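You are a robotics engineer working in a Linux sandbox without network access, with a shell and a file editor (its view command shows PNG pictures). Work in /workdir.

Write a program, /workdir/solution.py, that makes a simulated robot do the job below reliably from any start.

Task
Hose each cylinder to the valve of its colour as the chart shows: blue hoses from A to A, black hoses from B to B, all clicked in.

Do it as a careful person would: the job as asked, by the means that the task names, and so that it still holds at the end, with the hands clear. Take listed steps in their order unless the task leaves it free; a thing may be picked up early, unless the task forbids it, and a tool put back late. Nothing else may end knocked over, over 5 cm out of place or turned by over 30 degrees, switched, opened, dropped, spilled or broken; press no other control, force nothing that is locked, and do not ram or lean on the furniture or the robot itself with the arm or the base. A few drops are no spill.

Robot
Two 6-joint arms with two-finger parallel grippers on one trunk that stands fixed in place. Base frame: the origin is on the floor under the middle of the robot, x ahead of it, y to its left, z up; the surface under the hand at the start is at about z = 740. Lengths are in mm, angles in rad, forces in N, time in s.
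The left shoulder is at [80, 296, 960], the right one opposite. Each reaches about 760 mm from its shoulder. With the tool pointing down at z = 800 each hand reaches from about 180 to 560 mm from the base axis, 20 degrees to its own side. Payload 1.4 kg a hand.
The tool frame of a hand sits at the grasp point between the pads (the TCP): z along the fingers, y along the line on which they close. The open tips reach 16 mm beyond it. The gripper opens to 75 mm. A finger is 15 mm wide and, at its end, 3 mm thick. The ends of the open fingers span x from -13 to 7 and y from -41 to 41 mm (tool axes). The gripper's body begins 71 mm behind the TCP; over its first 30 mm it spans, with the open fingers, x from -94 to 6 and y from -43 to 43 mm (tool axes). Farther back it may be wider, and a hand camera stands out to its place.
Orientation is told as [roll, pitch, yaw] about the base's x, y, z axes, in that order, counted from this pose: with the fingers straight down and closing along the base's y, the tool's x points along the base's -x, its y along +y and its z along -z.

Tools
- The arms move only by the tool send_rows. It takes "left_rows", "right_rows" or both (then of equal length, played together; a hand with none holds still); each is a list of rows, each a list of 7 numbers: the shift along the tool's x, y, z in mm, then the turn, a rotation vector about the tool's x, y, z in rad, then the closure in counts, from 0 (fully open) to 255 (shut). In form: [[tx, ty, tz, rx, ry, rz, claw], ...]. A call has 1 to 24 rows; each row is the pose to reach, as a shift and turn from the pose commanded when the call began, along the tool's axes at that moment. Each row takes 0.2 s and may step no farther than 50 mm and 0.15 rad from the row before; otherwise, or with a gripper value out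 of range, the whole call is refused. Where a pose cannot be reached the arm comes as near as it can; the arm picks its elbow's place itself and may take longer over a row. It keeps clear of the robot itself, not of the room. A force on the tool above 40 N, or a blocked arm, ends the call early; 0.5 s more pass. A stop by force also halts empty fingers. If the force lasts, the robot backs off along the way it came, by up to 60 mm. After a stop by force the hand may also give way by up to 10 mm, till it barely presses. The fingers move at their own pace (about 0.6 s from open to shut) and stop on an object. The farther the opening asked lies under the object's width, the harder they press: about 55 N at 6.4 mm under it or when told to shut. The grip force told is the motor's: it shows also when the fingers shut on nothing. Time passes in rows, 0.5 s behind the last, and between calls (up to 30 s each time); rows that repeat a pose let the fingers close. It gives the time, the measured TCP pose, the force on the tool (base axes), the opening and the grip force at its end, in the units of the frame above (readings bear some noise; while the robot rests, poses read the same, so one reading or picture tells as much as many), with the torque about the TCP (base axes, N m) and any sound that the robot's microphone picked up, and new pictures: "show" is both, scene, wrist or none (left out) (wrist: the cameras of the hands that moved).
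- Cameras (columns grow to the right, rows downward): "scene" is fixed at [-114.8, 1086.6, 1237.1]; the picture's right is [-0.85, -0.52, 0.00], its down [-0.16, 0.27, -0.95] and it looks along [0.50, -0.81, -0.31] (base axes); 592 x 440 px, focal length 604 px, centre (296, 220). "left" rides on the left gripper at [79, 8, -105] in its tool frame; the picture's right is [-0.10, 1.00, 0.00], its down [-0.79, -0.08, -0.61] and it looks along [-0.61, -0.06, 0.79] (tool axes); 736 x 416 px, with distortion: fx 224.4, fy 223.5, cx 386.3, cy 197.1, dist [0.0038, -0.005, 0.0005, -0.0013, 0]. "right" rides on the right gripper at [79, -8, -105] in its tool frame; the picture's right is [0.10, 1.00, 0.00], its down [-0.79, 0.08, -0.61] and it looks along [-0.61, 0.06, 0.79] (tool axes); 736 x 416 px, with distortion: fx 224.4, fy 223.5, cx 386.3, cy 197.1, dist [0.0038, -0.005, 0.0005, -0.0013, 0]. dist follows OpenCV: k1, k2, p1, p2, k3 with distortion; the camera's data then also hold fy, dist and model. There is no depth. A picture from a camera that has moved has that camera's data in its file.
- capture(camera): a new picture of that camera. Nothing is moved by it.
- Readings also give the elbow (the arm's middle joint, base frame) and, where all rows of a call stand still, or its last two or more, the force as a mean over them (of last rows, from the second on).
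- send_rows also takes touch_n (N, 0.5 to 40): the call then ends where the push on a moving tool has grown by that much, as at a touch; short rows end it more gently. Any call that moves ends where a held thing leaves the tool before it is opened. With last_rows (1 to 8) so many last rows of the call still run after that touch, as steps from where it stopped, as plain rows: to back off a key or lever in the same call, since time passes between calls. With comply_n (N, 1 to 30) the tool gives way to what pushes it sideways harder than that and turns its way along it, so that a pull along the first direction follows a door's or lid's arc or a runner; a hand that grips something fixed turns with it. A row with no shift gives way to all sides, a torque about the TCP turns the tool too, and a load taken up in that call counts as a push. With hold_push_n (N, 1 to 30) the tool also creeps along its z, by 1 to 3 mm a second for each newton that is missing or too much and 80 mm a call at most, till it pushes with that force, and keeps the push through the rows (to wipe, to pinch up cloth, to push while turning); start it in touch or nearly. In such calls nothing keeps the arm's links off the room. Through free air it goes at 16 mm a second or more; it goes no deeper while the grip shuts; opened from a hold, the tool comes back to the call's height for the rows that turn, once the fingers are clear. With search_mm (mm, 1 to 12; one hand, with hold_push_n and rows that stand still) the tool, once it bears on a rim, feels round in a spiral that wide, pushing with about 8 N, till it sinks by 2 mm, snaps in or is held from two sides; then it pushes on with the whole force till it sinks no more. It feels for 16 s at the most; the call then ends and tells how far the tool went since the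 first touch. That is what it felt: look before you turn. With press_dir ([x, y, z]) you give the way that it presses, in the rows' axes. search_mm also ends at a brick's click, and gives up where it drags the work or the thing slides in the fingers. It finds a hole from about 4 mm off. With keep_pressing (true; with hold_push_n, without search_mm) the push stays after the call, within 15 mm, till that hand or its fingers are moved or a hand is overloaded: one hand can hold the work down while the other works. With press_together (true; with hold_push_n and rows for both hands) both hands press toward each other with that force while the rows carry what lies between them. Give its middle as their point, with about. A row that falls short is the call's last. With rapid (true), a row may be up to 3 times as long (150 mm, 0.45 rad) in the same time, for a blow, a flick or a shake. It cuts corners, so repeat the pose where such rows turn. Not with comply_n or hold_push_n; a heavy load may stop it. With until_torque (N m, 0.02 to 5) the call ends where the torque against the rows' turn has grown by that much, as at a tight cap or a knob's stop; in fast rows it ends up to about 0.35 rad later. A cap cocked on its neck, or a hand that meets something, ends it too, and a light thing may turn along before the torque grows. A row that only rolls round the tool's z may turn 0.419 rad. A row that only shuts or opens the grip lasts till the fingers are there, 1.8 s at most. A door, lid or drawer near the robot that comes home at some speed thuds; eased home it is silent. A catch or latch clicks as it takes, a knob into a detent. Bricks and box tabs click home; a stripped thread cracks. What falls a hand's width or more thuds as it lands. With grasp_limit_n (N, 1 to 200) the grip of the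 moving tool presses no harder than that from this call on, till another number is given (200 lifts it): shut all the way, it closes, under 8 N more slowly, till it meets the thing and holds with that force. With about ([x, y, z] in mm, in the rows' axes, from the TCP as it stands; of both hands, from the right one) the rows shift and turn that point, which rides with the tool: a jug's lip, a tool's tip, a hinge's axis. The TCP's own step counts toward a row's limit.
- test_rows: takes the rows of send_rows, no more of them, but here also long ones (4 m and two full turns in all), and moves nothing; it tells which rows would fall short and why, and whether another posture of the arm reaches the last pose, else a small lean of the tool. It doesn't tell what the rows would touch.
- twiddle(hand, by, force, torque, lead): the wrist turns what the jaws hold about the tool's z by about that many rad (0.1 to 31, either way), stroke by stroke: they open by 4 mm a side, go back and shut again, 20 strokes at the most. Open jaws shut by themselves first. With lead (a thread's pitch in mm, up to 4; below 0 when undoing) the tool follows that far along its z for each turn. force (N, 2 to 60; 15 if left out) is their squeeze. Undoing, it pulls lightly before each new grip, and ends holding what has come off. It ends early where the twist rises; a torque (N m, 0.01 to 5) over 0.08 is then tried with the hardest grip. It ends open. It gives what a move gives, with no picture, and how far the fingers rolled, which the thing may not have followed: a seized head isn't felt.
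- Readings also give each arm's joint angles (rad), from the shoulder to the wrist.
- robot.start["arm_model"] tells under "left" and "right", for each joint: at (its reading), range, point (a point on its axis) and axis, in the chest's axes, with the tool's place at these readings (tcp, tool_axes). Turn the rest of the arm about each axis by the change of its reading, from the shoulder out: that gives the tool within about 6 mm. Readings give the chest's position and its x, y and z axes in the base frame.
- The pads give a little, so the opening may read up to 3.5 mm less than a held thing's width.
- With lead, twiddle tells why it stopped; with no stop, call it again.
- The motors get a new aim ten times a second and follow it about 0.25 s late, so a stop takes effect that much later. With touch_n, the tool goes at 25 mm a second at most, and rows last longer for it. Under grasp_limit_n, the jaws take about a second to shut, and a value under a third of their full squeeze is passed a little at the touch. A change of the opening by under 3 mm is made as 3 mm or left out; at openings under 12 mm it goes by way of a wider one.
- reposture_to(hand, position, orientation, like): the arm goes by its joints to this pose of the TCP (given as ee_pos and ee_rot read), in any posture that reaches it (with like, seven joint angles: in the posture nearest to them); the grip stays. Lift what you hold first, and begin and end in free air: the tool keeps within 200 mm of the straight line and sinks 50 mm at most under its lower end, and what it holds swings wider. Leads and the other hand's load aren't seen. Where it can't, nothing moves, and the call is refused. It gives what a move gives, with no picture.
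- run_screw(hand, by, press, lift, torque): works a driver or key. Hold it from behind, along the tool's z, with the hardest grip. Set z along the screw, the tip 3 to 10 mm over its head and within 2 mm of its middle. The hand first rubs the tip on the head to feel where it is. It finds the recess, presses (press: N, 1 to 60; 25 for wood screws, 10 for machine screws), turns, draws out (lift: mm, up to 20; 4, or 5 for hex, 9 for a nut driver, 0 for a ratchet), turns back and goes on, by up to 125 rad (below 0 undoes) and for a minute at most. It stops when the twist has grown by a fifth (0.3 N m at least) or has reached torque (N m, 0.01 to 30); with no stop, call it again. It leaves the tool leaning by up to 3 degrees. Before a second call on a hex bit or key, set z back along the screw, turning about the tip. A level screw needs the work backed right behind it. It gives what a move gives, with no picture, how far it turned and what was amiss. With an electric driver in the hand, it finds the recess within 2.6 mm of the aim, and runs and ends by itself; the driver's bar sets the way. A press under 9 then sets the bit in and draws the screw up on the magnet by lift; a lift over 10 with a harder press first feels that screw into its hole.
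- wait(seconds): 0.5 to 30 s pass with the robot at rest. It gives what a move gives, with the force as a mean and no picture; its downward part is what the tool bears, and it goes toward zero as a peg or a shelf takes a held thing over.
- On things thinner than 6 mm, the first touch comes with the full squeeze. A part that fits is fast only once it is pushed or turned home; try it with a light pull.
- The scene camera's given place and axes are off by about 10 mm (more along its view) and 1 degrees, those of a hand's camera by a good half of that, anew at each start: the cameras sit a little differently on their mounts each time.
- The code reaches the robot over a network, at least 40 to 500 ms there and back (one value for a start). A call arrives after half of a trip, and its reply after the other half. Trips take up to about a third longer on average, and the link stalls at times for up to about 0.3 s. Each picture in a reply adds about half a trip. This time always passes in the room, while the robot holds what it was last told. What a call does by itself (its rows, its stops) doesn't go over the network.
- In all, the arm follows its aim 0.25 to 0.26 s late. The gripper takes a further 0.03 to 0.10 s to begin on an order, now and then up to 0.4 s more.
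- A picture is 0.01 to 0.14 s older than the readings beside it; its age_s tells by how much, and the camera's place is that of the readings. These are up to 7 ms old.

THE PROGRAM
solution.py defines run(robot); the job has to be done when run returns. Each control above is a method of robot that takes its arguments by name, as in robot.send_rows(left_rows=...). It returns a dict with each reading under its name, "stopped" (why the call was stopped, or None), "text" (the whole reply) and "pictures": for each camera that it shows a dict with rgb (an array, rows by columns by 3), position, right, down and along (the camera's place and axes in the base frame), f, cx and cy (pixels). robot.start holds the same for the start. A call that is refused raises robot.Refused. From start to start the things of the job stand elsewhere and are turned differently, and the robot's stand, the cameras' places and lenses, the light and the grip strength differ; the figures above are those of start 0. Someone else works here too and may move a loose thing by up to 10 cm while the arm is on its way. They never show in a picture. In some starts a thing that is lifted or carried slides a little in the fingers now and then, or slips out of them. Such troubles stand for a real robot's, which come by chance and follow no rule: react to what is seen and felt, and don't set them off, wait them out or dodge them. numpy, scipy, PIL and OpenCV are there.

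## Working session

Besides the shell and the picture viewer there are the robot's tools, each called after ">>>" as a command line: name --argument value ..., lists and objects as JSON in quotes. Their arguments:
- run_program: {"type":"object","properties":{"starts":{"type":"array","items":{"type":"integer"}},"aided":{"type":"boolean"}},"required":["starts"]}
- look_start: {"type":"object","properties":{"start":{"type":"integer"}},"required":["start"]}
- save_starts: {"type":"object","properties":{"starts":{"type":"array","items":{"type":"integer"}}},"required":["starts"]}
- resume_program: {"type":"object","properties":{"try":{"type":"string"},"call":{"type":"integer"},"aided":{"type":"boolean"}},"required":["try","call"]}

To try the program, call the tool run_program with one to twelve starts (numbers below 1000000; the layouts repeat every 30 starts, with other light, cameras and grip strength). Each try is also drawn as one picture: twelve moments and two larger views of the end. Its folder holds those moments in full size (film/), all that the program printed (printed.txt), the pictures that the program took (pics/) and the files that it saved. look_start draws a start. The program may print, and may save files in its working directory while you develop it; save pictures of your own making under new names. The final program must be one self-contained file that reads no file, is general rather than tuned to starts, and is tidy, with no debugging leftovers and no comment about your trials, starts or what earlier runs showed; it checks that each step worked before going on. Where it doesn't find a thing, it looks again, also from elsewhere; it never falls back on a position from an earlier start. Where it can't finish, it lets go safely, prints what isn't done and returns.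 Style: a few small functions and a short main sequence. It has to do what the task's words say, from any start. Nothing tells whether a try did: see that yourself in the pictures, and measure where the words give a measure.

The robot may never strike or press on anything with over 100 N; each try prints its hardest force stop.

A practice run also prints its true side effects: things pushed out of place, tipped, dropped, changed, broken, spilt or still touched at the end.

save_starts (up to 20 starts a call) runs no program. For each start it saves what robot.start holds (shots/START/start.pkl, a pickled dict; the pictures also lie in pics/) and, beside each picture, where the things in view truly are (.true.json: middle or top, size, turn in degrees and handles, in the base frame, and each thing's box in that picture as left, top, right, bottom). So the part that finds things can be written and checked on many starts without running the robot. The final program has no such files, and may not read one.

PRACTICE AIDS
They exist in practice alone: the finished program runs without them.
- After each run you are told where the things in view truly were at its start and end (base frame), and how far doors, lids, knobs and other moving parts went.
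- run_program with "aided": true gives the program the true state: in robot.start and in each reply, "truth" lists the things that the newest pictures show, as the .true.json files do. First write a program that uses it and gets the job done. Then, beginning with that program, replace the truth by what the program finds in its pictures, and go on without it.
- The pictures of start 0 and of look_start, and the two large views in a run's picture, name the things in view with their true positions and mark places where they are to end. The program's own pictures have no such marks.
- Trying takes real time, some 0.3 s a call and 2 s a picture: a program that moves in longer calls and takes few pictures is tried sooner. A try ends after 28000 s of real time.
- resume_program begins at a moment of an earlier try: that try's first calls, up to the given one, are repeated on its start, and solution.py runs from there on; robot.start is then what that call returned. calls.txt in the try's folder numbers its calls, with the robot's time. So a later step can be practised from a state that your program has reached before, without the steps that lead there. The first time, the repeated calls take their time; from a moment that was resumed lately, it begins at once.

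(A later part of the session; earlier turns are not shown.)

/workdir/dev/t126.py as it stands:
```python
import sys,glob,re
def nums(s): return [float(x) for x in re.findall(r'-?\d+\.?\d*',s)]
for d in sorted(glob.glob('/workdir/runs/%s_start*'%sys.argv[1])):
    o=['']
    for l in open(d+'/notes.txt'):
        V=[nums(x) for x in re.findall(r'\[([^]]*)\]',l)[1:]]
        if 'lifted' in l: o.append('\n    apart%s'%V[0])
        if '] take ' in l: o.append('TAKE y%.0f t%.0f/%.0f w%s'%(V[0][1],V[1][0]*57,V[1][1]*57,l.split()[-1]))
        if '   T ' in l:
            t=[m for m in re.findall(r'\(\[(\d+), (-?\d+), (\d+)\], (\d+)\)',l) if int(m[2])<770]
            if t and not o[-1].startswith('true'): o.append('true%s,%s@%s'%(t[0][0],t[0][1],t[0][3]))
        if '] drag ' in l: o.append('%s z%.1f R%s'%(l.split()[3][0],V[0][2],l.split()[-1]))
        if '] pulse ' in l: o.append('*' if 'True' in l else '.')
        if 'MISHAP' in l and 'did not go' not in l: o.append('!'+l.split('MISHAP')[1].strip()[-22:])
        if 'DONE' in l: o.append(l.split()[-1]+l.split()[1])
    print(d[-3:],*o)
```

>>> run_program --starts '[307,152,202,164,170,160,166,204]' --aided true

```text
start 307: the program ran to its end; ended at 593 s after 432 calls; force stops 0; side effects: none; picture: runs/063_start307/film.png
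truly, at the start (base frame, mm): blue air hose middle [241.0, 350.0, 744.0]; blue hose plug middle [239.0, 247.0, 746.0], turned 17.0 degrees; blue hose plug middle [299.0, 265.0, 746.0], turned 17.0 degrees; blue air hose middle [419.0, 368.0, 744.0]; blue hose plug middle [375.0, 275.0, 746.0], turned -7.0 degrees; blue hose plug middle [437.0, 267.0, 746.0], turned -7.0 degrees; blue air hose middle [546.0, 250.0, 744.0]; blue hose plug middle [554.0, 148.0, 746.0], turned 22.0 degrees; blue hose plug middle [612.0, 171.0, 746.0], turned 22.0 degrees; black air hose middle [229.0, -262.0, 744.0]; black hose plug middle [203.0, -162.0, 746.0], turned -3.0 degrees; black hose plug middle [265.0, -165.0, 746.0], turned -3.0 degrees; black air hose middle [434.0, -414.0, 746.0]; black hose plug middle [378.0, -325.0, 747.0], turned 18.0 degrees; black hose plug middle [422.0, -319.0, 747.0], turned 26.0 degrees; black air hose middle [457.0, -353.0, 750.0]
truly, at the end (base frame, mm): blue air hose middle [241.0, 350.0, 744.0]; blue hose plug middle [239.0, 247.0, 746.0], turned 17.0 degrees; blue hose plug middle [299.0, 265.0, 746.0], turned 17.0 degrees; blue air hose middle [403.0, 24.0, 873.0]; blue hose plug middle [346.0, 94.0, 788.0], turned -166.0 degrees; blue hose plug middle [456.0, -45.0, 787.0], turned 174.0 degrees; blue air hose middle [546.0, 250.0, 744.0]; blue hose plug middle [554.0, 148.0, 746.0], turned 22.0 degrees; blue hose plug middle [612.0, 171.0, 746.0], turned 22.0 degrees; black air hose middle [395.0, -48.0, 869.0]; black hose plug middle [344.0, 42.0, 788.0], turned -147.0 degrees; black hose plug middle [456.0, -139.0, 788.0], turned 169.0 degrees; black air hose middle [434.0, -414.0, 746.0]; black hose plug middle [378.0, -325.0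, 747.0], turned 18.0 degrees; black hose plug middle [422.0, -319.0, 747.0], turned 26.0 degrees; black air hose middle [457.0, -353.0, 750.0]

start 152: the program ran to its end; ended at 731 s after 489 calls; force stops 0; side effects: air black hose1 a is still touched; picture: runs/063_start152/film.png
truly, at the start (base frame, mm): blue air hose middle [237.0, 303.0, 744.0]; blue hose plug middle [238.0, 199.0, 746.0], turned 18.0 degrees; blue hose plug middle [297.0, 218.0, 746.0], turned 18.0 degrees; blue air hose middle [401.0, 349.0, 744.0]; blue hose plug middle [366.0, 252.0, 746.0], turned -3.0 degrees; blue hose plug middle [428.0, 249.0, 746.0], turned -3.0 degrees; blue air hose middle [547.0, 326.0, 744.0]; blue hose plug middle [520.0, 227.0, 746.0], turned 2.0 degrees; blue hose plug middle [582.0, 229.0, 746.0], turned 2.0 degrees; black air hose middle [238.0, -300.0, 744.0]; black hose plug middle [237.0, -196.0, 746.0], turned -17.0 degrees; black hose plug middle [296.0, -214.0, 747.0], turned -17.0 degrees; black air hose middle [345.0, -395.0, 744.0]; black hose plug middle [293.0, -306.0, 746.0], turned 13.0 degrees; black hose plug middle [354.0, -292.0, 746.0], turned 13.0 degrees; black air hose middle [473.0, -432.0, 744.0]
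truly, at the end (base frame, mm): blue air hose middle [401.0, 22.0, 878.0]; blue hose plug middle [456.0, -44.0, 788.0], turned 161.0 degrees; blue hose plug middle [345.0, 94.0, 788.0], turned 177.0 degrees; blue air hose middle [401.0, 349.0, 744.0]; blue hose plug middle [366.0, 252.0, 746.0], turned -3.0 degrees; blue hose plug middle [428.0, 249.0, 746.0], turned -3.0 degrees; blue air hose middle [547.0, 326.0, 744.0]; blue hose plug middle [520.0, 227.0, 746.0], turned 2.0 degrees; blue hose plug middle [582.0, 229.0, 746.0], turned 2.0 degrees; black air hose middle [238.0, -300.0, 744.0]; black hose plug middle [237.0, -196.0, 746.0], turned -17.0 degrees; black hose plug middle [296.0, -214.0, 747.0], turned -17.0 degrees; black air hose middle [224.0, -65.0, 997.0]; black hose plug middle [296.0, -93.0, 980.0], turned 176.0 degrees; black hose plug middle [233.0, -78.0, 861.0], turned 165.0 degrees; black air hose middle [473.0, -432.0, 744.0]
TimeoutError

start 202: the program ran to its end; ended at 626 s after 481 calls; force stops 0; side effects: none; picture: runs/063_start202/film.png
truly, at the start (base frame, mm): blue air hose middle [271.0, 387.0, 744.0]; blue hose plug middle [291.0, 286.0, 746.0], turned 29.0 degrees; blue hose plug middle [345.0, 315.0, 746.0], turned 29.0 degrees; blue air hose middle [444.0, 395.0, 744.0]; blue hose plug middle [393.0, 305.0, 746.0], turned -12.0 degrees; blue hose plug middle [454.0, 292.0, 746.0], turned -12.0 degrees; blue air hose middle [607.0, 438.0, 744.0]; blue hose plug middle [546.0, 355.0, 746.0], turned -19.0 degrees; blue hose plug middle [605.0, 335.0, 746.0], turned -19.0 degrees; black air hose middle [288.0, -302.0, 744.0]; black hose plug middle [256.0, -204.0, 746.0], turned 0.0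 degrees; black hose plug middle [318.0, -204.0, 746.0], turned 0.0 degrees; black air hose middle [448.0, -251.0, 746.0]; black hose plug middle [428.0, -150.0, 746.0], turned -6.0 degrees; black hose plug middle [489.0, -155.0, 746.0], turned -7.0 degrees; black air hose middle [485.0, -311.0, 744.0]
truly, at the end (base frame, mm): blue air hose middle [451.0, 124.0, 873.0]; blue hose plug middle [395.0, 195.0, 787.0], turned -177.0 degrees; blue hose plug middle [506.0, 56.0, 788.0], turned -178.0 degrees; blue air hose middle [444.0, 395.0, 744.0]; blue hose plug middle [393.0, 305.0, 746.0], turned -12.0 degrees; blue hose plug middle [454.0, 292.0, 746.0], turned -12.0 degrees; blue air hose middle [607.0, 438.0, 744.0]; blue hose plug middle [546.0, 355.0, 746.0], turned -19.0 degrees; blue hose plug middle [605.0, 335.0, 746.0], turned -19.0 degrees; black air hose middle [451.0, 54.0, 872.0]; black hose plug middle [506.0, -39.0, 788.0], turned 167.0 degrees; black hose plug middle [395.0, 142.0, 788.0], turned -165.0 degrees; black air hose middle [448.0, -251.0, 746.0]; black hose plug middle [428.0, -150.0, 746.0], turned -6.0 degrees; black hose plug middle [489.0, -155.0, 746.0], turned -7.0 degrees; black air hose middle [485.0, -311.0, 744.0]

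start 164: the program ran to its end; ended at 490 s after 389 calls; force stops 0; side effects: none; picture: runs/063_start164/film.png
truly, at the start (base frame, mm): blue air hose middle [239.0, 360.0, 746.0]; blue hose plug middle [206.0, 273.0, 748.0], turned 148.0 degrees; blue hose plug middle [231.0, 264.0, 747.0], turned -174.0 degrees; blue air hose middle [332.0, 320.0, 744.0]; blue hose plug middle [348.0, 218.0, 746.0], turned 27.0 degrees; blue hose plug middle [404.0, 246.0, 746.0], turned 26.0 degrees; blue air hose middle [472.0, 364.0, 744.0]; blue hose plug middle [448.0, 264.0, 746.0], turned 4.0 degrees; blue hose plug middle [510.0, 268.0, 746.0], turned 4.0 degrees; black air hose middle [256.0, -409.0, 746.0]; black hose plug middle [232.0, -310.0, 747.0], turned -4.0 degrees; black hose plug middle [290.0, -312.0, 747.0], turned -3.0 degrees; black air hose middle [279.0, -331.0, 744.0]; black hose plug middle [282.0, -227.0, 746.0], turned -19.0 degrees; black hose plug middle [341.0, -248.0, 746.0], turned -19.0 degrees; black air hose middle [483.0, -336.0, 744.0]
truly, at the end (base frame, mm): blue air hose middle [239.0, 360.0, 746.0]; blue hose plug middle [206.0, 273.0, 748.0], turned 148.0 degrees; blue hose plug middle [231.0, 264.0, 747.0], turned -174.0 degrees; blue air hose middle [332.0, 320.0, 744.0]; blue hose plug middle [348.0, 218.0, 746.0], turned 27.0 degrees; blue hose plug middle [404.0, 246.0, 746.0], turned 26.0 degrees; blue air hose middle [405.0, 26.0, 872.0]; blue hose plug middle [346.0, 95.0, 788.0], turned -176.0 degrees; blue hose plug middle [455.0, -45.0, 788.0], turned 169.0 degrees; black air hose middle [256.0, -409.0, 746.0]; black hose plug middle [232.0, -310.0, 747.0], turned -4.0 degrees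; black hose plug middle [290.0, -312.0, 747.0], turned -3.0 degrees; black air hose middle [279.0, -331.0, 744.0]; black hose plug middle [282.0, -227.0, 746.0], turned -19.0 degrees; black hose plug middle [341.0, -248.0, 746.0], turned -19.0 degrees; black air hose middle [392.0, -50.0, 870.0]

start 170: the program ran to its end; ended at 641 s after 408 calls; force stops 0; side effects: air black hose2 b is still touched; air black hose2 a does not stay where it was left; picture: runs/063_start170/film.png
truly, at the start (base frame, mm): blue air hose middle [303.0, 255.0, 744.0]; blue hose plug middle [237.0, 176.0, 746.0], turned -22.0 degrees; blue hose plug middle [294.0, 153.0, 747.0], turned -22.0 degrees; blue air hose middle [404.0, 314.0, 744.0]; blue hose plug middle [360.0, 220.0, 746.0], turned -8.0 degrees; blue hose plug middle [421.0, 212.0, 746.0], turned -8.0 degrees; blue air hose middle [496.0, 337.0, 744.0]; blue hose plug middle [499.0, 233.0, 746.0], turned 19.0 degrees; blue hose plug middle [558.0, 254.0, 746.0], turned 19.0 degrees; black air hose middle [240.0, -313.0, 744.0]; black hose plug middle [231.0, -210.0, 746.0], turned -12.0 degrees; black hose plug middle [292.0, -223.0, 746.0], turned -12.0 degrees; black air hose middle [371.0, -400.0, 744.0]; black hose plug middle [308.0, -317.0, 746.0], turned 20.0 degrees; black hose plug middle [367.0, -297.0, 746.0], turned 20.0 degrees; black air hose middle [496.0, -339.0, 744.0]
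truly, at the end (base frame, mm): blue air hose middle [403.0, 24.0, 874.0]; blue hose plug middle [346.0, 94.0, 789.0], turned -163.0 degrees; blue hose plug middle [456.0, -45.0, 787.0], turned 175.0 degrees; blue air hose middle [404.0, 314.0, 744.0]; blue hose plug middle [360.0, 220.0, 746.0], turned -8.0 degrees; blue hose plug middle [421.0, 212.0, 746.0], turned -8.0 degrees; blue air hose middle [496.0, 337.0, 744.0]; blue hose plug middle [499.0, 233.0, 746.0], turned 19.0 degrees; blue hose plug middle [558.0, 254.0, 746.0], turned 19.0 degrees; black air hose middle [240.0, -313.0, 744.0]; black hose plug middle [231.0, -210.0, 746.0], turned -12.0 degrees; black hose plug middle [292.0, -223.0, 746.0], turned -12.0 degrees; black air hose middle [371.0, -400.0, 744.0]; black hose plug middle [308.0, -317.0, 746.0], turned 20.0 degrees; black hose plug middle [367.0, -297.0, 746.0], turned 20.0 degrees; black air hose middle [263.0, -25.0, 1003.0]
TimeoutError

start 160: the program ran to its end; ended at 641 s after 414 calls; force stops 0; side effects: air black hose1 a is still touched; picture: runs/063_start160/film.png
truly, at the start (base frame, mm): blue air hose middle [322.0, 320.0, 744.0]; blue hose plug middle [266.0, 234.0, 746.0], turned -15.0 degrees; blue hose plug middle [325.0, 217.0, 746.0], turned -15.0 degrees; blue air hose middle [419.0, 368.0, 744.0]; blue hose plug middle [365.0, 281.0, 746.0], turned -14.0 degrees; blue hose plug middle [425.0, 265.0, 746.0], turned -14.0 degrees; blue air hose middle [586.0, 302.0, 744.0]; blue hose plug middle [510.0, 232.0, 746.0], turned -30.0 degrees; blue hose plug middle [563.0, 201.0, 746.0], turned -30.0 degrees; black air hose middle [226.0, -376.0, 744.0]; black hose plug middle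 [247.0, -275.0, 746.0], turned -29.0 degrees; black hose plug middle [301.0, -306.0, 746.0], turned -29.0 degrees; black air hose middle [358.0, -360.0, 744.0]; black hose plug middle [377.0, -258.0, 746.0], turned -28.0 degrees; black hose plug middle [431.0, -287.0, 746.0], turned -28.0 degrees; black air hose middle [479.0, -379.0, 744.0]
truly, at the end (base frame, mm): blue air hose middle [403.0, 23.0, 874.0]; blue hose plug middle [346.0, 94.0, 789.0], turned -163.0 degrees; blue hose plug middle [455.0, -45.0, 788.0], turned 175.0 degrees; blue air hose middle [419.0, 369.0, 744.0]; blue hose plug middle [366.0, 282.0, 746.0], turned -14.0 degrees; blue hose plug middle [425.0, 265.0, 746.0], turned -14.0 degrees; blue air hose middle [586.0, 302.0, 744.0]; blue hose plug middle [510.0, 232.0, 746.0], turned -30.0 degrees; blue hose plug middle [563.0, 201.0, 746.0], turned -30.0 degrees; black air hose middle [226.0, -376.0, 744.0]; black hose plug middle [247.0, -275.0, 746.0], turned -29.0 degrees; black hose plug middle [301.0, -306.0, 746.0], turned -29.0 degrees; black air hose middle [220.0, -66.0, 998.0]; black hose plug middle [292.0, -94.0, 977.0], turned 177.0 degrees; black hose plug middle [225.0, -79.0, 862.0], turned 167.0 degrees; black air hose middle [479.0, -379.0, 744.0]
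TimeoutError

start 166: the program ran to its end; ended at 666 s after 437 calls; force stops 0; side effects: air black hose1 b is still touched; air black hose1 is still touched; air black hose1 b does not stay where it was left; picture: runs/063_start166/film.png
truly, at the start (base frame, mm): blue air hose middle [292.0, 435.0, 744.0]; blue hose plug middle [248.0, 342.0, 746.0], turned -8.0 degrees; blue hose plug middle [309.0, 333.0, 746.0], turned -8.0 degrees; blue air hose middle [376.0, 422.0, 744.0]; blue hose plug middle [349.0, 323.0, 746.0], turned 2.0 degrees; blue hose plug middle [411.0, 325.0, 746.0], turned 2.0 degrees; blue air hose middle [488.0, 452.0, 744.0]; blue hose plug middle [447.0, 357.0, 746.0], turned -6.0 degrees; blue hose plug middle [509.0, 351.0, 746.0], turned -6.0 degrees; black air hose middle [267.0, -255.0, 745.0]; black hose plug middle [200.0, -177.0, 747.0], turned 25.0 degrees; black hose plug middle [243.0, -160.0, 746.0], turned 32.0 degrees; black air hose middle [298.0, -241.0, 747.0]; black hose plug middle [322.0, -148.0, 747.0], turned -30.0 degrees; black hose plug middle [349.0, -153.0, 747.0], turned -16.0 degrees; black air hose middle [545.0, -276.0, 744.0]
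truly, at the end (base frame, mm): blue air hose middle [292.0, 435.0, 744.0]; blue hose plug middle [248.0, 342.0, 746.0], turned -8.0 degrees; blue hose plug middle [309.0, 333.0, 746.0], turned -8.0 degrees; blue air hose middle [376.0, 422.0, 744.0]; blue hose plug middle [349.0, 323.0, 746.0], turned 2.0 degrees; blue hose plug middle [411.0, 325.0, 746.0], turned 2.0 degrees; blue air hose middle [401.0, 122.0, 873.0]; blue hose plug middle [345.0, 194.0, 788.0], turned -174.0 degrees; blue hose plug middle [455.0, 55.0, 788.0], turned 175.0 degrees; black air hose middle [324.0, -418.0, 745.0]; black hose plug middle [329.0, -322.0, 747.0], turned -174.0 degrees; black hose plug middle [376.0, -343.0, 748.0], turned 134.0 degrees; black air hose middle [261.0, -26.0, 1002.0]; black hose plug middle [275.0, -34.0, 865.0], turned -148.0 degrees; black hose plug middle [205.0, -84.0, 980.0], turned 180.0 degrees; black air hose middle [545.0, -276.0, 744.0]
TimeoutError

start 204: the program ran to its end; ended at 583 s after 437 calls; force stops 0; side effects: air black hose0 a is still touched; air black hose0 b is still touched; air black hose0 is still touched; picture: runs/063_start204/film.png
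truly, at the start (base frame, mm): blue air hose middle [225.0, 390.0, 744.0]; blue hose plug middle [180.0, 298.0, 746.0], turned -9.0 degrees; blue hose plug middle [241.0, 288.0, 746.0], turned -9.0 degrees; blue air hose middle [448.0, 398.0, 744.0]; blue hose plug middle [372.0, 328.0, 746.0], turned -30.0 degrees; blue hose plug middle [426.0, 297.0, 746.0], turned -30.0 degrees; blue air hose middle [552.0, 393.0, 744.0]; blue hose plug middle [476.0, 323.0, 746.0], turned -30.0 degrees; blue hose plug middle [530.0, 293.0, 746.0], turned -30.0 degrees; black air hose middle [231.0, -225.0, 744.0]; black hose plug middle [212.0, -123.0, 746.0], turned -7.0 degrees; black hose plug middle [273.0, -131.0, 746.0], turned -7.0 degrees; black air hose middle [355.0, -309.0, 744.0]; black hose plug middle [305.0, -219.0, 746.0], turned 11.0 degrees; black hose plug middle [366.0, -206.0, 746.0], turned 11.0 degrees; black air hose middle [470.0, -332.0, 744.0]
truly, at the end (base frame, mm): blue air hose middle [400.0, 124.0, 879.0]; blue hose plug middle [456.0, 56.0, 788.0], turned 142.0 degrees; blue air hose middle [448.0, 398.0, 744.0]; blue air hose middle [552.0, 393.0, 744.0]; blue hose plug middle [530.0, 293.0, 746.0], turned -30.0 degrees; black air hose middle [265.0, -32.0, 868.0]; black hose plug middle [287.0, 1.0, 758.0], turned -166.0 degrees; black hose plug middle [233.0, -74.0, 790.0], turned 179.0 degrees; black air hose middle [355.0, -309.0, 744.0]; black hose plug middle [305.0, -219.0, 746.0], turned 11.0 degrees; black hose plug middle [366.0, -206.0, 746.0], turned 11.0 degrees; black air hose middle [470.0, -332.0, 744.0]; black hose plug middle [471.0, -229.0, 746.0], turned -18.0 degrees; black hose plug middle [530.0, -249.0, 746.0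], turned -18.0 degrees; hose chart middle [696.0, 76.0, 873.0], turned -79.0 degrees
TimeoutError
```

```bash
cd /workdir/dev; python3 t126.py 063 | cut -c1-260; grep -H "] pulse " /workdir/runs/063_start*/notes.txt | sed 's/.*start//; s/.notes.txt:/ /' | awk '{print $1,$5,$6,$7,$(NF-3),$(NF-1),$NF}' | awk '{a[$1]=a[$1]" | "substr($2,1,1)$3" "$4" "($5!="0.00"?"sw"$5" ":"")$6 ($7=="True"?"*":"")} END{for(k in a) print k,a[k]}' | sort
```

```text
152  true275,9@16 
    apart[-59.0, 43.0] TAKE y8 t-7/-11 w13.6 r z0.2 R0.6 r z0.1 R6.7 * l z-1.2 R5.0 * True296s] true232,-13@13 
    apart[64.0, -45.0] TAKE y-8 t4/11 w13.4 l z0.3 R4.4 l z-2.8 R0.5 ![-1.835 -2.858 -6.324] true231,-24@22 
    apart[66.0, -69.0] TAKE y-18 t7/15 w13.6 l z0.1 R2.4 l z-0.1 R3.3 l z-0.8 R3.4 ![-2.426 -3.573 -6.445]
160  true224,8@12 
    apart[67.0, 46.0] TAKE y6 t6/-11 w13.6 r z0.3 R6.0 * l z-1.5 R5.0 * True274s] true234,-10@14 
    apart[60.0, -46.0] TAKE y-8 t5/10 w13.5 l z-0.0 R4.8 * true227,-27@19 
    apart[66.0, -66.0] TAKE y-24 t4/15 w12.0 l z0.5 R5.5 . . . . . l z-0.5 R4.8 . . . . .
164  true236,11@13 
    apart[60.0, 42.0] TAKE y12 t6/-11 w13.6 r z0.1 R7.1 * l z-1.3 R5.4 * True215s] true274,-18@14 
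    apart[-57.0, -42.0] TAKE y-12 t-7/11 w13.4 l z-0.2 R5.6 * 
    apart[-57.0, -86.0] TAKE y-5 t-3/15 w13.3 l z0.8 R4.6 . . * r z-0.7 R6.3 * True490s]
166  true211,14@10 
    apart[69.0, 46.0] TAKE y5 t3/-11 w13.7 r z1.6 R8.0 * l z-1.2 R5.4 * True250s] true270,-7@15 
    apart[-64.0, -42.0] TAKE y-12 t-9/11 w13.7 l z-0.2 R4.2 . . * true264,-9@17 
    apart[-56.0, -74.0] TAKE y-14 t-9/14 w13.3 l z0.1 R4.5 l z-2.2 R5.8 ![-0.505 -8.185 -7.745]
170  true235,11@13 
    apart[61.0, 47.0] TAKE y6 t8/-11 w13.7 r z1.1 R7.5 * l z-1.4 R4.8 * True274s] true279,-10@14 
    apart[-63.0, -46.0] TAKE y-6 t-4/10 w13.3 l z-0.0 R4.6 . * 
    apart[-54.0, -81.0] TAKE y-5 t-7/14 w13.7 l z0.8 R4.6 . . . . . l z-0.2 R4.7 . . . . .
202  true257,17@12 
    apart[60.0, 44.0] TAKE y5 t8/-11 w13.5 r z2.0 R9.5 * l z-0.9 R5.1 * True210s] true251,-6@11 
    apart[69.0, -46.0] TAKE y-9 t4/11 w13.7 l z0.6 R4.6 . . true266,-19@20 
    apart[59.0, -66.0] TAKE y-22 t10/14 w12.0 l z-0.2 R3.8 . . . . . ![ 0.718 -3.49  -5.079] true248,-16@17 
    apart[70.0, -68.0] TAKE y-16 t6/15 w13.3 l z1.0 R5.1 . . * r z-1.6 R6.3 * True626s]
204  true281,11@16 
    apart[-56.0, 42.0] TAKE y10 t-8/-11 w12.9 r z-0.1 R6.7 * l z-2.1 R4.7 * True209s] true280,-13@17 
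    apart[-59.0, -43.0] TAKE y-15 t-7/10 w12.9 l z-2.1 R3.8 l z-4.2 R1.7 l z-4.2 R2.0 l z-4.0 R1.1 l z-4.2 R1.6 true276,2@10 
    apart[-51.0, -92.0] TAKE y2 t-4/14 w13.5 l z-0.4 R3.6 . . . . . true284,5@9 
    apart[-53.0, -97.0] TAKE y6 t0/14 w13.2
307  true233,6@14 
    apart[55.0, 47.0] TAKE y5 t6/-11 w13.7 r z1.4 R7.5 * l z-0.7 R6.3 * True230s] true267,-18@14 
    apart[-57.0, -42.0] TAKE y-13 t-6/10 w13.3 l z-1.1 R1.0 l z-1.1 R4.0 * true270,-24@13 
    apart[-59.0, -73.0] TAKE y-15 t-7/15 w13.7 l z0.1 R4.9 . . . . . l z0.1 R5.3 . * r z-1.9 R6.0 * True593s]
152  | r0.7 25+0 11.2* | l0.7 25+0 9.3*
160  | r0.7 25+0 11.1* | l0.7 25+0 10.0* | l0.7 25+6 10.3* | l0.7 25+6 7.6 | l-2.5 26+4 sw-0.12 10.7 | l-5.6 27+4 sw-0.18 9.7 | l-8.8 28+6 sw-0.18 5.5 | l3.8 28+2 sw-0.18 7.4 | l-1.0 25+6 4.6 | l-4.2 26+5 sw-0.12 5.7 | l-7.3 27+4 sw-0.18 6.1 | l-10.5 28+6 sw-0.18 3.3 | l2.1 28+3 sw-0.18 5.1
164  | r0.7 25+0 12.2* | l0.7 25+0 9.8* | l0.7 25+5 10.2* | l0.7 25+5 6.4 | l-2.5 26+4 sw-0.12 8.0 | l-5.6 27+5 sw-0.12 10.6* | r0.7 25+0 11.3*
166  | r0.7 25+0 12.4* | l0.7 25+0 10.6* | l0.7 25+6 5.5 | l-2.5 26+4 sw-0.12 6.9 | l-5.6 27+5 sw-0.12 11.0*
170  | r0.7 25+0 12.2* | l0.7 25+0 9.5* | l0.7 25+6 6.2 | l-2.5 26+4 sw-0.12 9.7* | l0.7 25+6 5.3 | l-2.5 26+4 sw-0.12 6.3 | l-5.6 27+4 sw-0.18 6.6 | l-8.8 28+6 sw-0.18 3.8 | l3.8 28+2 sw-0.18 5.7 | l-2.8 19+6 3.9 | l-5.9 26+4 sw-0.12 4.2 | l0.4 27+3 sw-0.12 5.1 | l3.6 28+3 sw-0.12 5.0 | l-9.1 28+4 sw-0.18 3.8
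202  | r0.7 25+0 14.4* | l0.7 25+0 10.1* | l0.7 25+6 4.4 | l-2.5 26+5 sw-0.12 7.3 | l0.7 25+5 5.4 | l-2.5 26+4 sw-0.12 5.2 | l3.8 27+3 sw-0.12 5.6 | l7.0 28+2 sw-0.12 5.5 | l-5.6 27+6 sw-0.12 6.6 | l0.7 25+5 6.7 | l-2.5 26+5 sw-0.12 8.9 | l-5.6 27+5 sw-0.18 12.5* | r0.7 25+0 10.9*
204  | r0.7 25+0 11.2* | l0.7 25+0 9.6* | l0.7 25+5 4.5 | l-2.5 26+2 sw-0.12 4.6 | l3.8 27+2 sw-0.12 5.2 | l7.0 28+2 sw-0.12 5.2 | l-5.6 28+1 sw-0.18 3.9
307  | r0.7 25+0 12.2* | l0.7 25+0 11.0* | l0.7 24+6 8.5* | l0.7 22+6 6.0 | l-2.5 26+4 sw-0.18 6.7 | l-5.6 27+6 sw-0.18 6.6 | l3.8 28+4 sw-0.18 6.9 | l7.0 28+3 sw-0.18 7.0 | l4.1 25+6 6.6 | l1.0 26+5 sw-0.12 10.5* | r0.7 25+0 10.6*
```

```bash
cd /workdir/runs; for s in 152 204 202; do echo == $s; awk '/STEP \(1, 11\)/{f=1} f' 063_start$s/notes.txt | grep -E "\] (take|land|drag|pulse|MISHAP|top|withdraw|  held)" | cut -c1-250 | head -24; done
```

```text
== 152
[230 378s] take left [228.6  -7.9 741.5] axis [ 0.066  0.187 -0.98 ] miss [-2.2   1.79  0.94 -0.   -0.    0.01] 0.05 13.4
[234 384s] top q0.64[-1.5  0.5] q0.49[-1.2 -1. ]
[241 395s] land left [7.8 0.6 5.5] [0. 0. 0. 0. 0. 0.] q0.44[-1.8  1.2] 13.2 5 
[253 410s] drag left 59 hole -2.9 [ 6.6 -0.2  0.3] 3.0:[ 4.1 -0.7  0.3] 3.0:[ 0.9 -0.2  0.2] 3.0:[-0.4 -1.2 -0.3] 3.5:[-0.4 -1.1 -0.4] 4.0:[-0.5 -1.1 -0.4] press 4.0 side 0.9 upright 4.4
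[262 424s] land left [3.5 2.8 5.1] [10.3 -1.8  6.8] [-0.01 -0.   -0.   -0.01  0.   -0.  ] q0.48[-1.8  0.5] 12.0 5 
[274 439s] drag left 59 hole 3.0 [ 5.3 -3.4 -2.8] 3.5:[ 5.2 -3.2 -2.8] 4.0:[ 4.9 -2.8 -2.8] 4.5:[ 3.4  0.3 -3.3] 4.5:[ 4.2  0.  -1.5] 5.0:[ 4.2  0.  -1.5] press 6.0 side 1.0 upright 0.5
[285 455s] land left [ 3.3 -0.8  3. ] [13.6  0.   9.3] [ 9.  -1.9  7.5] [-0.   -0.   -0.01  0.01 -0.   -0.  ] q0.40[-2.8  0.7] 12.0 5 
[285 455s] MISHAP landed at [-1.835 -2.858 -6.324]
[328 510s] MISHAP a plug did not go into its port
[348 551s] take left [227.7 -17.6 740. ] axis [ 0.126  0.26  -0.958] miss [-0.78  1.09  0.64 -0.   -0.    0.01] 0.08 13.6
[352 557s] top q0.78[-2.8  0.4] q0.51[-1. -1.]
[359 568s] land left [ 7.3 -0.3  4.9] [0. 0. 0. 0. 0. 0.] q0.57[-2.8  0.7] 13.6 5 
[391 599s] drag left 59 hole -2.2 [ 5.7 -0.9  0.1] 3.0:[ 3.3 -0.9  0.2] 3.0:[ 0.7 -0.2 -0.3] 3.0:[ 0.8  0.  -0.4] 3.5:[ 0.7  0.  -0.5] 4.0:[ 0.7  0.  -0.5] 4.5:[ 0.7  0.  -0.5] 5.0:[ 0.6 -0.2 -0.5] 5.5:[ 0.5 -0.2 -0.4] 6.0:[ 0.6 -0.2 -0.5] 6.5:[ 0.5 
[400 615s] land left [-2.3 -2.4  1.1] [12.2 -0.   8.3] [-0.   -0.   -0.01 -0.02 -0.   -0.  ] q0.63[-2.8  0.4] 13.6 5 
[422 639s] drag left 59 hole -1.9 [10.1 -0.4 -0.1] 3.5:[10.1 -0.4 -0.1] 4.0:[10.1 -0.4 -0.1] 4.5:[10.  -0.3  0.2] 5.0:[ 9.3 -0.2  0.2] 5.5:[ 7.6 -0.4  0.1] 5.5:[ 7.1 -0.3  0.1] 6.0:[ 6.7 -0.3  0.1] 6.5:[ 6.  -0.3  0.2] 7.0:[ 0.6  0.1 -1. ] 7.0:[ 0.5 
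[429 650s] land left [11.2  2.1  9.7] [-0.   -0.   -0.01 -0.02 -0.   -0.  ] q0.41[-3.5  0.2] 13.2 5 
[435 661s] drag left 59 hole -0.1 [ 5.6  1.6 -0.8] 3.2:[ 3.4  0.3 -2. ] 3.2:[ 3.4  0.3 -2.2] press 5.0 side 0.2 upright 3.4
[446 677s] land left [12.4  1.3  9.5] [12.6 -2.7  9.6] [ 9.3 -1.2  7.7] [ 0. -0. -0. -0. -0. -0.] q0.36[-3.2  0.9] 12.0 5 
[446 677s] MISHAP landed at [-2.426 -3.573 -6.445]
[489 730s] MISHAP a plug did not go into its port
== 204
[184 278s] take left [268.  -15.  741.4] axis [-0.13   0.18  -0.975] miss [-1.34 -0.8  -0.41  0.   -0.   -0.  ] -0.05 12.9
[188 283s] top q0.47[-0.7  0.2] q0.55[ 0.5 -1. ]
[195 292s] land left [5.4 1.4 4. ] [0. 0. 0. 0. 0. 0.] q0.32[-1.   0.4] 12.2 5 
[204 304s] drag left 59 hole 3.0 [ 5.1 -0.8 -2.1] 3.0:[ 5.  -0.7 -2.5] 3.5:[ 5.  -0.7 -2.5] 4.0:[ 4.9 -0.7 -2.5] press 4.0 side 0.5 upright 3.8
[213 315s] land left [2.8 0.8 3.9] [10.1 -0.9  9.8] [-0.01 -0.   -0.01 -0.   -0.   -0.  ] q0.35[-4.2  0.6] 11.9 5 
[227 324s] drag left 59 hole 3.0 [ 3.4 -4.3 -4.2] 3.5:[ 3.4 -3.8 -4.3] 4.0:[ 2.2 -1.9 -4.1] 4.0:[ 1.8 -1.5 -4. ] 4.5:[ 0.7 -0.8 -4. ] 5.0:[-1.3  0.2 -4.2]? 5.0:[-2.7 -0.1 -4.2]? 5.5:[-4.7  0.4 -4.3]? press 6.0 side 1.1 upright 1.7
[234 334s] land left [ 5.8 -1.1  4.8] [-0.01 -0.   -0.01 -0.   -0.   -0.  ] q0.36[-4.2  0.6] 11.9 5 
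[246 341s] drag left 59 hole 3.0 [ 2.6 -2.3 -4.2] 3.2:[ 2.5 -2.1 -4.2] 3.8:[ 0.5  1.3 -4.1] 3.8:[-0.6  1.5 -4.1]? 4.2:[-1.7  1.2 -4.1]? 4.8:[-2.1  1.2 -3.9]? 5.2:[-5.2  1.2 -4.3]? press 5.0 side 0.4 upright 2.0
[253 352s] land left [ 8.7 -2.   6.9] [-0.01 -0.   -0.01 -0.   -0.   -0.  ] q0.34[-4.2  0.6] 11.9 5 
[263 358s] drag left 59 hole 3.0 [ 2.2 -9.5 -4. ] 3.2:[ 2.4 -9.5 -3.6] 3.8:[ 0.5 -1.1 -4. ] 3.8:[-2.4 -0.9 -4.4]? 3.8:[-3.  -1.1 -4.3]? 4.2:[-5.1 -1.  -4.4]? press 5.0 side 0.5 upright 1.1
[270 368s] land left [ 7.3 -0.6  6.8] [-0.01 -0.   -0.01 -0.   -0.   -0.  ] q0.34[-4.5  0.6] 11.9 5 
[280 374s] drag left 59 hole 3.0 [ 2.4 -9.  -4.2] 3.8:[ 0.2 -0.6 -3.9] 3.8:[-2.2  0.2 -4.3]? 3.8:[-3.1 -0.2 -4.3]? 4.2:[-3.5 -0.2 -4.3]? 4.8:[-5.3 -0.3 -4.3]? press 7.0 side 0.1 upright 1.6
[325 420s] MISHAP a plug did not go into its port
[344 456s] take left [263.9   2.  741.5] axis [-0.067  0.25  -0.966] miss [-2.41  1.65  0.62 -0.   -0.01  0.  ] -0.05 13.5
[348 462s] top q0.49[-2.5  0. ] q0.57[ 0.8 -1. ]
[355 471s] land left [5.2 0.2 4.4] [0. 0. 0. 0. 0. 0.] q0.36[-2.8  0.5] 13.2 5 
[367 483s] drag left 59 hole -1.0 [ 5.6  0.1 -0.4] 3.0:[ 3.4 -0.5 -0.2] 3.0:[ 1.1 -1.  -1. ] 3.0:[ 1.1 -0.9 -1.1] 3.5:[ 1.1 -1.  -0.9] 4.0:[ 1.  -1.  -0.9] press 4.0 side 0.7 upright 3.6
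[368 485s] pulse left 0.7 25+5 [ 5.3 -2.8 -3.6] [ 6.8 -3.4 -4.4] sw 0.00 sunk 4.5 False
[370 490s] pulse left -2.5 26+2 [ 6.8 -3.  -4.1] [ 6.5 -2.5 -4.6] sw -0.12 sunk 4.6 False
[372 494s] pulse left 3.8 27+2 [ 6.8 -3.4 -4.7] [ 6.9 -3.9 -5.2] sw -0.12 sunk 5.2 False
[374 498s] pulse left 7.0 28+2 [ 6.6 -3.8 -5.2] [ 6.4 -3.  -5.2] sw -0.12 sunk 5.2 False
[376 504s] pulse left -5.6 28+1 [ 6.5 -2.8 -3.7] [ 6.6 -2.8 -3.9] sw -0.18 sunk 3.9 False
[419 548s] MISHAP a plug did not go into its port
[437 583s] take left [273.2   6.1 740.6] axis [ 0.008  0.253 -0.967] miss [-0.85 -0.03  0.63  0.   -0.01 -0.  ] -0.08 13.2
== 202
[187 275s] take left [257.8  -8.6 740.6] axis [ 0.078  0.192 -0.978] miss [-0.54  1.32 -0.63 -0.01 -0.    0.  ] 0.02 13.7
[191 280s] top q0.78[-0.7  0.4] q0.57[ 0.  -1.7]
[198 289s] land left [6.6 2.6 5.3] [0. 0. 0. 0. 0. 0.] q0.61[-0.5  0.4] 13.5 7 
[216 304s] drag left 59 hole -3.5 [7.2 2.3 0.6] 3.0:[7.2 2.2 0.7] 3.5:[5.4 1.4 0.9] 3.5:[4.6 1.2 0.7] 4.0:[3.2 0.8 0.7] 4.5:[1.7 0.2 1.2] 4.5:[-1.5 -0.7  0.8] 4.5:[-3.4  0.2  0.2] 4.5:[-3.5  0.4 -0.7] press 4.0 side -1.1 upright 4.6
[217 307s] pulse left 0.7 25+6 [ 0.2  2.4 -3.1] [ 2.8  0.6 -2.8] sw 0.00 sunk 4.4 False
[219 312s] pulse left -2.5 26+5 [ 5.9  1.9 -4.4] [ 6.8  0.7 -5.6] sw -0.12 sunk 7.3 False
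[261 354s] MISHAP a plug did not go into its port
[277 386s] take left [274.6 -21.5 741.7] axis [ 0.17   0.254 -0.952] miss [-1.28  1.32 -0.17 -0.   -0.    0.01] 0.02 12.0
[281 392s] top q0.82[-0.8  0.7] q0.55[ 0.  -1.7]
[290 403s] land left [7.5 3.5 4.2] [ 7.2 -2.8  7.2] [-0.01 -0.01  0.    0.   -0.    0.01] q0.66[-0.5  0.7] 12.0 6 
[304 415s] drag left 59 hole -1.7 [ 6.2 -3.1 -0.2] 3.0:[ 4.4 -3.2 -0.1] 3.0:[ 3.5 -3.2 -0. ] 3.5:[ 2.  -2.   0.2] 3.5:[-0.3  0.  -0.6] 3.5:[-0.3 -0.1 -0.5] 4.0:[-0.3 -0.1 -0.4] press 4.0 side 0.5 upright 3.8
[305 418s] pulse left 0.7 25+5 [ 4.4 -0.8 -2.6] [ 6.  -0.6 -4.2] sw 0.00 sunk 5.4 False
[307 423s] pulse left -2.5 26+4 [ 6.6 -2.3 -4.1] [ 7.  -2.7 -4. ] sw -0.12 sunk 5.2 False
[309 428s] pulse left 3.8 27+3 [ 6.7 -2.9 -4.3] [ 6.3 -1.1 -4.4] sw -0.12 sunk 5.6 False
[311 432s] pulse left 7.0 28+2 [ 6.7 -2.3 -4.4] [ 7.9 -2.8 -4.3] sw -0.12 sunk 5.5 False
[313 438s] pulse left -5.6 27+6 [ 9.6 -3.1 -4.2] [ 9.9 -1.8 -5.4] sw -0.12 sunk 6.6 False
[324 452s] land left [ 3.8 -0.9  5.5] [12.2 -0.9  9.8] [ 7.9 -1.5  6. ] [-0.   -0.01  0.   -0.    0.    0.  ] q0.42[-1.5  0.7] 12.0 6 
[324 452s] MISHAP landed at [ 0.718 -3.49  -5.079]
[367 495s] MISHAP a plug did not go into its port
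[386 530s] take left [254.3 -16.5 740.9] axis [ 0.1   0.26 -0.96] miss [ 0.08  0.76  0.41 -0.    0.    0.  ] 0.02 13.3
[390 536s] top q0.60[-1.2 -0. ] q0.58[ 0.  -1.7]
[397 545s] land left [6.5 0.5 7. ] [0. 0. 0. 0. 0. 0.] q0.47[-1. -0.] 13.3 5 
[413 559s] drag left 59 hole -4.4 [6.8 0.3 1. ] 3.0:[6.7 0.6 0.9] 3.5:[5.  0.2 0.9] 3.5:[4.  0.2 0.9] 4.0:[ 2.6 -0.1  1. ] 4.5:[0.4 0.1 1. ] 4.5:[-3.5  1.4  0.1] 4.5:[-3.6  1.3 -0.1] press 4.0 side -0.5 upright 5.1
[414 561s] pulse left 0.7 25+5 [ 0.4  4.6 -3.2] [ 1.5  4.2 -4.8] sw 0.00 sunk 6.7 False
```

```bash
cd /workdir/runs; for s in 160 170 166 307; do echo == $s; awk '/STEP \(1, 11\)/{f=1} f' 063_start$s/notes.txt | grep -E "\] (take|land|drag|pulse|MISHAP|top|withdraw|  held)" | cut -c1-220 | head -22; done
```

```text
== 160
[208 352s] take left [232.5  -7.8 741.4] axis [ 0.08   0.184 -0.98 ] miss [-2.35  0.8   1.87 -0.   -0.01  0.  ] 0.05 13.5
[212 357s] top q0.79[0. 1.] q0.67[-0.  -1.5]
[219 367s] land left [ 7.7 -0.3  7.1] [0. 0. 0. 0. 0. 0.] q0.53[0.  0.8] 13.5 5 
[231 382s] drag left 59 hole -1.9 [ 5.6 -1.3 -0. ] 3.0:[ 3.  -0.7  0. ] 3.0:[-0.5  0.2 -0.9] 3.0:[-0.4  0.1 -0.5] 3.5:[-0.4  0.2 -0.3] 4.0:[-0.4  0.1 -0.3] press 4.0 side -0.1 upright 4.8
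[232 384s] pulse left 0.7 25+6 [ 1.3  0.1 -3.9] [ 1.7 -0.2 -9.3] sw 0.00 sunk 10.3 True
[282 441s] MISHAP a plug did not go into its port
[303 483s] take left [225.3 -24.4 741.9] axis [ 0.076  0.255 -0.964] miss [-1.76  0.63  0.41 -0.   -0.    0.  ] 0.05 12.0
[307 488s] top q0.77[-0.5  0.8] q0.67[-0.  -1.5]
[314 498s] land left [5.6 1.4 4.8] [0. 0. 0. 0. 0. 0.] q0.52[-0.5  0.8] 12.0 5 
[330 516s] drag left 59 hole -3.2 [6.  1.1 0.5] 3.0:[5.8 1.1 0.2] 3.5:[5.6 1.1 0.2] 4.0:[4.7 0.8 0.2] 4.5:[3.3 0.3 0.5] 5.0:[ 0.2 -0.6  0.5] 5.0:[-3.3  0.3 -0.3] 5.0:[-3.3  0.3 -0.4] press 4.0 side -0.9 upright 5.5
[331 518s] pulse left 0.7 25+6 [ 0.6  1.6 -3.6] [ 1.1  1.5 -5.6] sw 0.00 sunk 7.6 False
[333 524s] pulse left -2.5 26+4 [ 1.4  1.3 -5.9] [ 1.2  1.4 -8.7] sw -0.12 sunk 10.7 False
[335 528s] pulse left -5.6 27+4 [ 1.4  1.9 -7.8] [ 1.4  1.9 -7.7] sw -0.18 sunk 9.7 False
[337 534s] pulse left -8.8 28+6 [ 1.9  1.7 -4.6] [ 1.6  1.5 -3.5] sw -0.18 sunk 5.5 False
[339 540s] pulse left 3.8 28+2 [ 1.3  0.6 -5.6] [ 1.1  1.5 -5.4] sw -0.18 sunk 7.4 False
[346 550s] land left [5.5 1.6 5.4] [0. 0. 0. 0. 0. 0.] q0.47[-0.8  0.8] 11.9 5 
[362 568s] drag left 59 hole -0.9 [ 6.5  0.7 -0.5] 3.0:[ 6.7  0.7 -0. ] 3.5:[6.  0.5 0. ] 4.0:[ 5.2  0.3 -0.4] 4.5:[ 1.3 -0.4 -0.5] 4.5:[-0.6  0.3 -0.8] 4.5:[-0.6  0.2 -0.9] 5.0:[-0.7  0.2 -1.2] press 4.0 side -0.5 uprig
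[363 571s] pulse left -1.0 25+6 [ 3.2  0.5 -3.6] [ 4.4 -0.1 -3.4] sw 0.00 sunk 4.6 False
[365 576s] pulse left -4.2 26+5 [ 4.8  0.3 -3.5] [ 4.2  0.4 -4.5] sw -0.12 sunk 5.7 False
[367 581s] pulse left -7.3 27+4 [ 4.5  0.5 -4.3] [ 4.5  0.4 -4.9] sw -0.18 sunk 6.1 False
[369 586s] pulse left -10.5 28+6 [ 4.4  0.1 -2.2] [ 4.3  0.2 -2.1] sw -0.18 sunk 3.3 False
[371 592s] pulse left 2.1 28+3 [ 4.   0.3 -3.8] [ 4.6 -1.9 -3.9] sw -0.18 sunk 5.1 False
== 170
[213 353s] take left [270.8  -6.1 740.7] axis [-0.069  0.182 -0.981] miss [-1.58 -0.06  1.02 -0.   -0.01 -0.  ] -0.08 13.3
[217 359s] top q0.79[-1.  1.] q0.60[ 1.8 -0.5]
[224 369s] land left [5.8 2.8 5.6] [0. 0. 0. 0. 0. 0.] q0.66[-0.7  1. ] 13.3 6 
[232 380s] drag left 59 hole -2.0 [ 4.8  0.9 -0. ] 3.0:[3.6 0.6 0.2] 3.5:[-0.8  0.2 -0.9] 3.5:[-0.8  0.3 -0.8] press 4.0 side -0.2 upright 4.6
[233 383s] pulse left 0.7 25+6 [-0.1 -0.3 -3.8] [ 0.6 -1.2 -5.4] sw 0.00 sunk 6.2 False
[235 388s] pulse left -2.5 26+4 [ 0.2 -0.2 -5.3] [-0.1  0.1 -8.9] sw -0.12 sunk 9.7 True
[285 446s] MISHAP a plug did not go into its port
[307 488s] take left [261.8  -4.9 740.9] axis [-0.124  0.254 -0.959] miss [ 0.18  0.24  0.46 -0.   -0.    0.  ] -0.02 13.7
[311 494s] top q0.68[-0.8  1.2] q0.60[ 2.  -0.5]
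[318 505s] land left [7.7 2.3 5.1] [0. 0. 0. 0. 0. 0.] q0.49[-0.8  1.6] 13.7 6 
[332 520s] drag left 59 hole -4.0 [6.5 1.4 0.8] 3.0:[4.9 1.2 0.7] 3.0:[4.7 1.1 0.8] 3.5:[4.3 1.1 0.9] 4.0:[2.8 0.6 0.9] 4.0:[-2.3 -0.6  0.2] 4.0:[-2.4 -0.5 -0.1] press 4.0 side -0.4 upright 4.6
[333 523s] pulse left 0.7 25+6 [ 0.4 -0.8 -2.9] [ 1.  -1.  -3.6] sw 0.00 sunk 5.3 False
[335 528s] pulse left -2.5 26+4 [ 1.1 -1.2 -3.7] [ 1.2 -1.9 -4.5] sw -0.12 sunk 6.3 False
[337 533s] pulse left -5.6 27+4 [ 1.1 -0.8 -4.4] [ 1.1 -0.3 -4.9] sw -0.18 sunk 6.6 False
[339 538s] pulse left -8.8 28+6 [ 1.3 -1.  -2.1] [ 1.9 -2.3 -2.1] sw -0.18 sunk 3.8 False
[341 544s] pulse left 3.8 28+2 [ 1.2 -2.1 -3.6] [ 0.9 -1.3 -3.9] sw -0.18 sunk 5.7 False
[350 557s] land left [ 3.4 -0.1  3.2] [8.9 1.7 7.5] [-0.   -0.   -0.   -0.01 -0.   -0.  ] q0.45[-1.   1.9] 13.3 6 
[356 567s] drag left 59 hole -1.4 [ 5.2  0.1 -0.2] 3.0:[ 0.2 -0.8 -0.9] 3.0:[ 0.2 -0.8 -1.2] press 4.0 side 0.2 upright 4.7
[357 569s] pulse left -2.8 19+6 [ 2.6 -3.2 -4.6] [ 5.5 -3.2 -3.8] sw 0.00 sunk 3.9 False
[359 574s] pulse left -5.9 26+4 [ 5.4 -2.8 -3.5] [ 5.5 -4.5 -4.1] sw -0.12 sunk 4.2 False
[361 579s] pulse left 0.4 27+3 [ 5.2 -4.5 -4.7] [ 4.8 -3.  -5. ] sw -0.12 sunk 5.1 False
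[363 584s] pulse left 3.6 28+3 [ 5.  -4.1 -4.8] [ 4.9 -4.4 -4.9] sw -0.12 sunk 5.0 False
== 166
[242 409s] take left [279.4 -11.9 740.6] axis [-0.15   0.189 -0.97 ] miss [ 0.81 -0.45 -0.82  0.    0.   -0.  ] -0.02 13.7
[246 414s] top q0.65[-0.5  0.7] q0.57[ 0.5 -1.2]
[255 427s] land left [4.1 1.3 5. ] [ 9.  -0.6  6.8] [-0.   -0.   -0.   -0.01 -0.01 -0.  ] q0.45[-0.3  0.7] 13.7 5 
[275 447s] drag left 59 hole -1.5 [ 7.8 -1.1 -0.2] 3.0:[ 7.8 -1.1 -0.1] 3.5:[ 6.9 -1.  -0.4] 4.0:[ 6.2 -0.7 -0.4] 4.5:[ 5.4 -0.5 -0.3] 5.0:[ 3.2  0.1 -0.3] 5.0:[ 2.9  0.2 -0.3] 5.5:[-0.6  0.2 -0.7] 5.5:[-0.5  0.2 -0.7] 6
[276 450s] pulse left 0.7 25+6 [ 5.1 -0.1 -2.9] [ 6.1 -1.3 -4.2] sw 0.00 sunk 5.5 False
[278 454s] pulse left -2.5 26+4 [ 6.2 -1.2 -4.3] [ 6.3 -1.7 -5.6] sw -0.12 sunk 6.9 False
[280 459s] pulse left -5.6 27+5 [ 6.4 -1.8 -5.7] [ 5.9 -1.  -9.7] sw -0.12 sunk 11.0 True
[329 515s] MISHAP a plug did not go into its port
[345 549s] take left [272.2 -14.1 741.3] axis [-0.164  0.253 -0.953] miss [-1.72  0.61 -1.12  0.   -0.01  0.  ] -0.05 13.3
[349 555s] top q0.62[0.  0.9] q0.57[ 0.5 -1.2]
[358 568s] land left [3.8 0.4 4.8] [9.7 1.1 7.8] [-0. -0. -0. -0. -0. -0.] q0.42[0.  1.2] 13.3 5 
[374 585s] drag left 59 hole -2.3 [ 7.6 -0.6  0.1] 3.0:[ 6.1 -0.7 -0.3] 3.0:[ 5.5 -0.6 -0.1] 3.5:[ 4.9 -0.5 -0. ] 4.0:[ 4.1 -0.3 -0. ] 4.5:[ 2.1 -0.2  0.2] 4.5:[-1.1 -0.7 -0.8] 4.5:[-1.  -0.6 -0.7] press 4.0 side 0.5 upr
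[381 596s] land left [8.  2.5 6.5] [-0. -0. -0. -0. -0. -0.] q0.45[-2.8  1.2] 11.8 5 
[387 605s] drag left 59 hole 3.0 [ 3.3 -2.3 -2.2] 3.5:[ 3.6 -0.  -3.5] 4.0:[ 3.8 -0.2 -3.8] press 6.0 side 0.1 upright 5.8
[394 616s] land left [6.5 1.9 5.3] [-0. -0. -0. -0. -0. -0.] q0.28[-2.8  1. ] 11.8 5 
[394 616s] MISHAP landed at [-0.505 -8.185 -7.745]
[437 666s] MISHAP a plug did not go into its port
== 307
[197 303s] take left [267.4 -12.8 742. ] axis [-0.114  0.178 -0.977] miss [-1.26  0.38  0.66  0.   -0.01 -0.  ] -0.05 13.3
[201 309s] top q0.81[0.  0.5] q0.68[ 0.5 -0.7]
[210 320s] land left [9.  4.8 4.8] [ 5.4 -2.5  6.5] [-0.01 -0.01  0.01 -0.   -0.01  0.  ] q0.54[0.3 0.5] 13.3 6 
[216 324s] drag left 59 hole 0.5 [ 2.8 -3.4 -1.1] 3.0:[-0.7 -0.4 -2.2] 3.0:[-2.  -0.2 -1.4] 3.5:[-7.7 -1.4 -1.1] press 4.0 side 0.0 upright 1.0
[225 338s] land left [ 3.1 -1.6  6.7] [ 8.9 -1.3  7.7] [-0.01 -0.    0.   -0.01 -0.01 -0.  ] q0.55[0.3 0.5] 13.3 6 
[237 351s] drag left 59 hole 0.6 [ 5.5 -2.3 -1.1] 3.5:[ 5.5 -2.3 -1.1] 4.0:[ 5.5 -2.2 -0.9] 4.5:[ 4.  -1.2 -0.9] 4.5:[ 1.4  0.3 -1.3] 4.5:[ 1.4  0.2 -1.9] press 6.0 side 1.0 upright 4.0
[238 353s] pulse left 0.7 24+6 [ 4.1 -1.9 -3.7] [ 4.6 -2.6 -8.2] sw 0.00 sunk 8.5 True
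[294 415s] MISHAP a plug did not go into its port
[311 449s] take left [269.3 -15.1 740.7] axis [-0.116  0.258 -0.959] miss [ 0.4  -0.63 -0.67  0.    0.   -0.  ] -0.02 13.7
[315 455s] top q0.82[-1.8  0.5] q0.68[ 0.5 -0.7]
[324 466s] land left [7.7 3.3 3.6] [ 5.7 -1.   7.7] [-0.   -0.01  0.01 -0.   -0.    0.  ] q0.53[-1.8  0.7] 13.7 6 
[334 478s] drag left 59 hole -2.2 [ 4.2 -2.3  0.1] 3.0:[-1.6 -0.1 -0.7] 3.0:[-1.8  0.1 -0.6] 3.5:[-1.7 -0.2 -0.3] 4.0:[-1.8 -0.2 -0.5] press 4.0 side 0.1 upright 4.9
[335 480s] pulse left 0.7 22+6 [-1.  -1.  -3.7] [-0.6 -0.8 -4.9] sw 0.00 sunk 6.0 False
[337 485s] pulse left -2.5 26+4 [-0.7  0.  -4.8] [-0.5 -0.6 -5.6] sw -0.18 sunk 6.7 False
[339 490s] pulse left -5.6 27+6 [-0.7 -0.  -5.1] [-0.7 -0.1 -5.4] sw -0.18 sunk 6.6 False
[341 495s] pulse left 3.8 28+4 [-0.7 -0.1 -4.9] [-0.5 -1.  -5.8] sw -0.18 sunk 6.9 False
[343 500s] pulse left 7.0 28+3 [-0.4 -1.5 -5.8] [-0.2 -1.7 -5.8] sw -0.18 sunk 7.0 False
[352 512s] land left [ 3.6 -1.8  6.2] [ 9.9 -0.8  8.5] [-0.   -0.01 -0.   -0.01 -0.   -0.  ] q0.49[-1.8  0.7] 13.7 6 
[366 526s] drag left 59 hole -2.4 [ 6.5 -2.3  0.1] 3.0:[ 2.8 -1.8  0.4] 3.0:[ 1.3 -1.5  0.1] 3.0:[-1.5 -0.  -0.2] 3.0:[-1.6 -0.1 -0.3] 3.5:[-1.6 -0.1 -0.4] 4.0:[-1.6 -0.1 -0.4] press 4.0 side 0.1 upright 5.3
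[367 528s] pulse left 4.1 25+6 [-0.4 -0.9 -4.1] [-0.2 -1.8 -5.4] sw 0.00 sunk 6.6 False
[369 533s] pulse left 1.0 26+5 [ 0.1 -1.2 -5.4] [-0.3 -0.8 -9.2] sw -0.12 sunk 10.5 True
[375 540s] land right [12.8  3.8  6.3] [0. 0. 0. 0. 0. 0.] q0.64[ 0.5 -0.5] 13.7 3 
```

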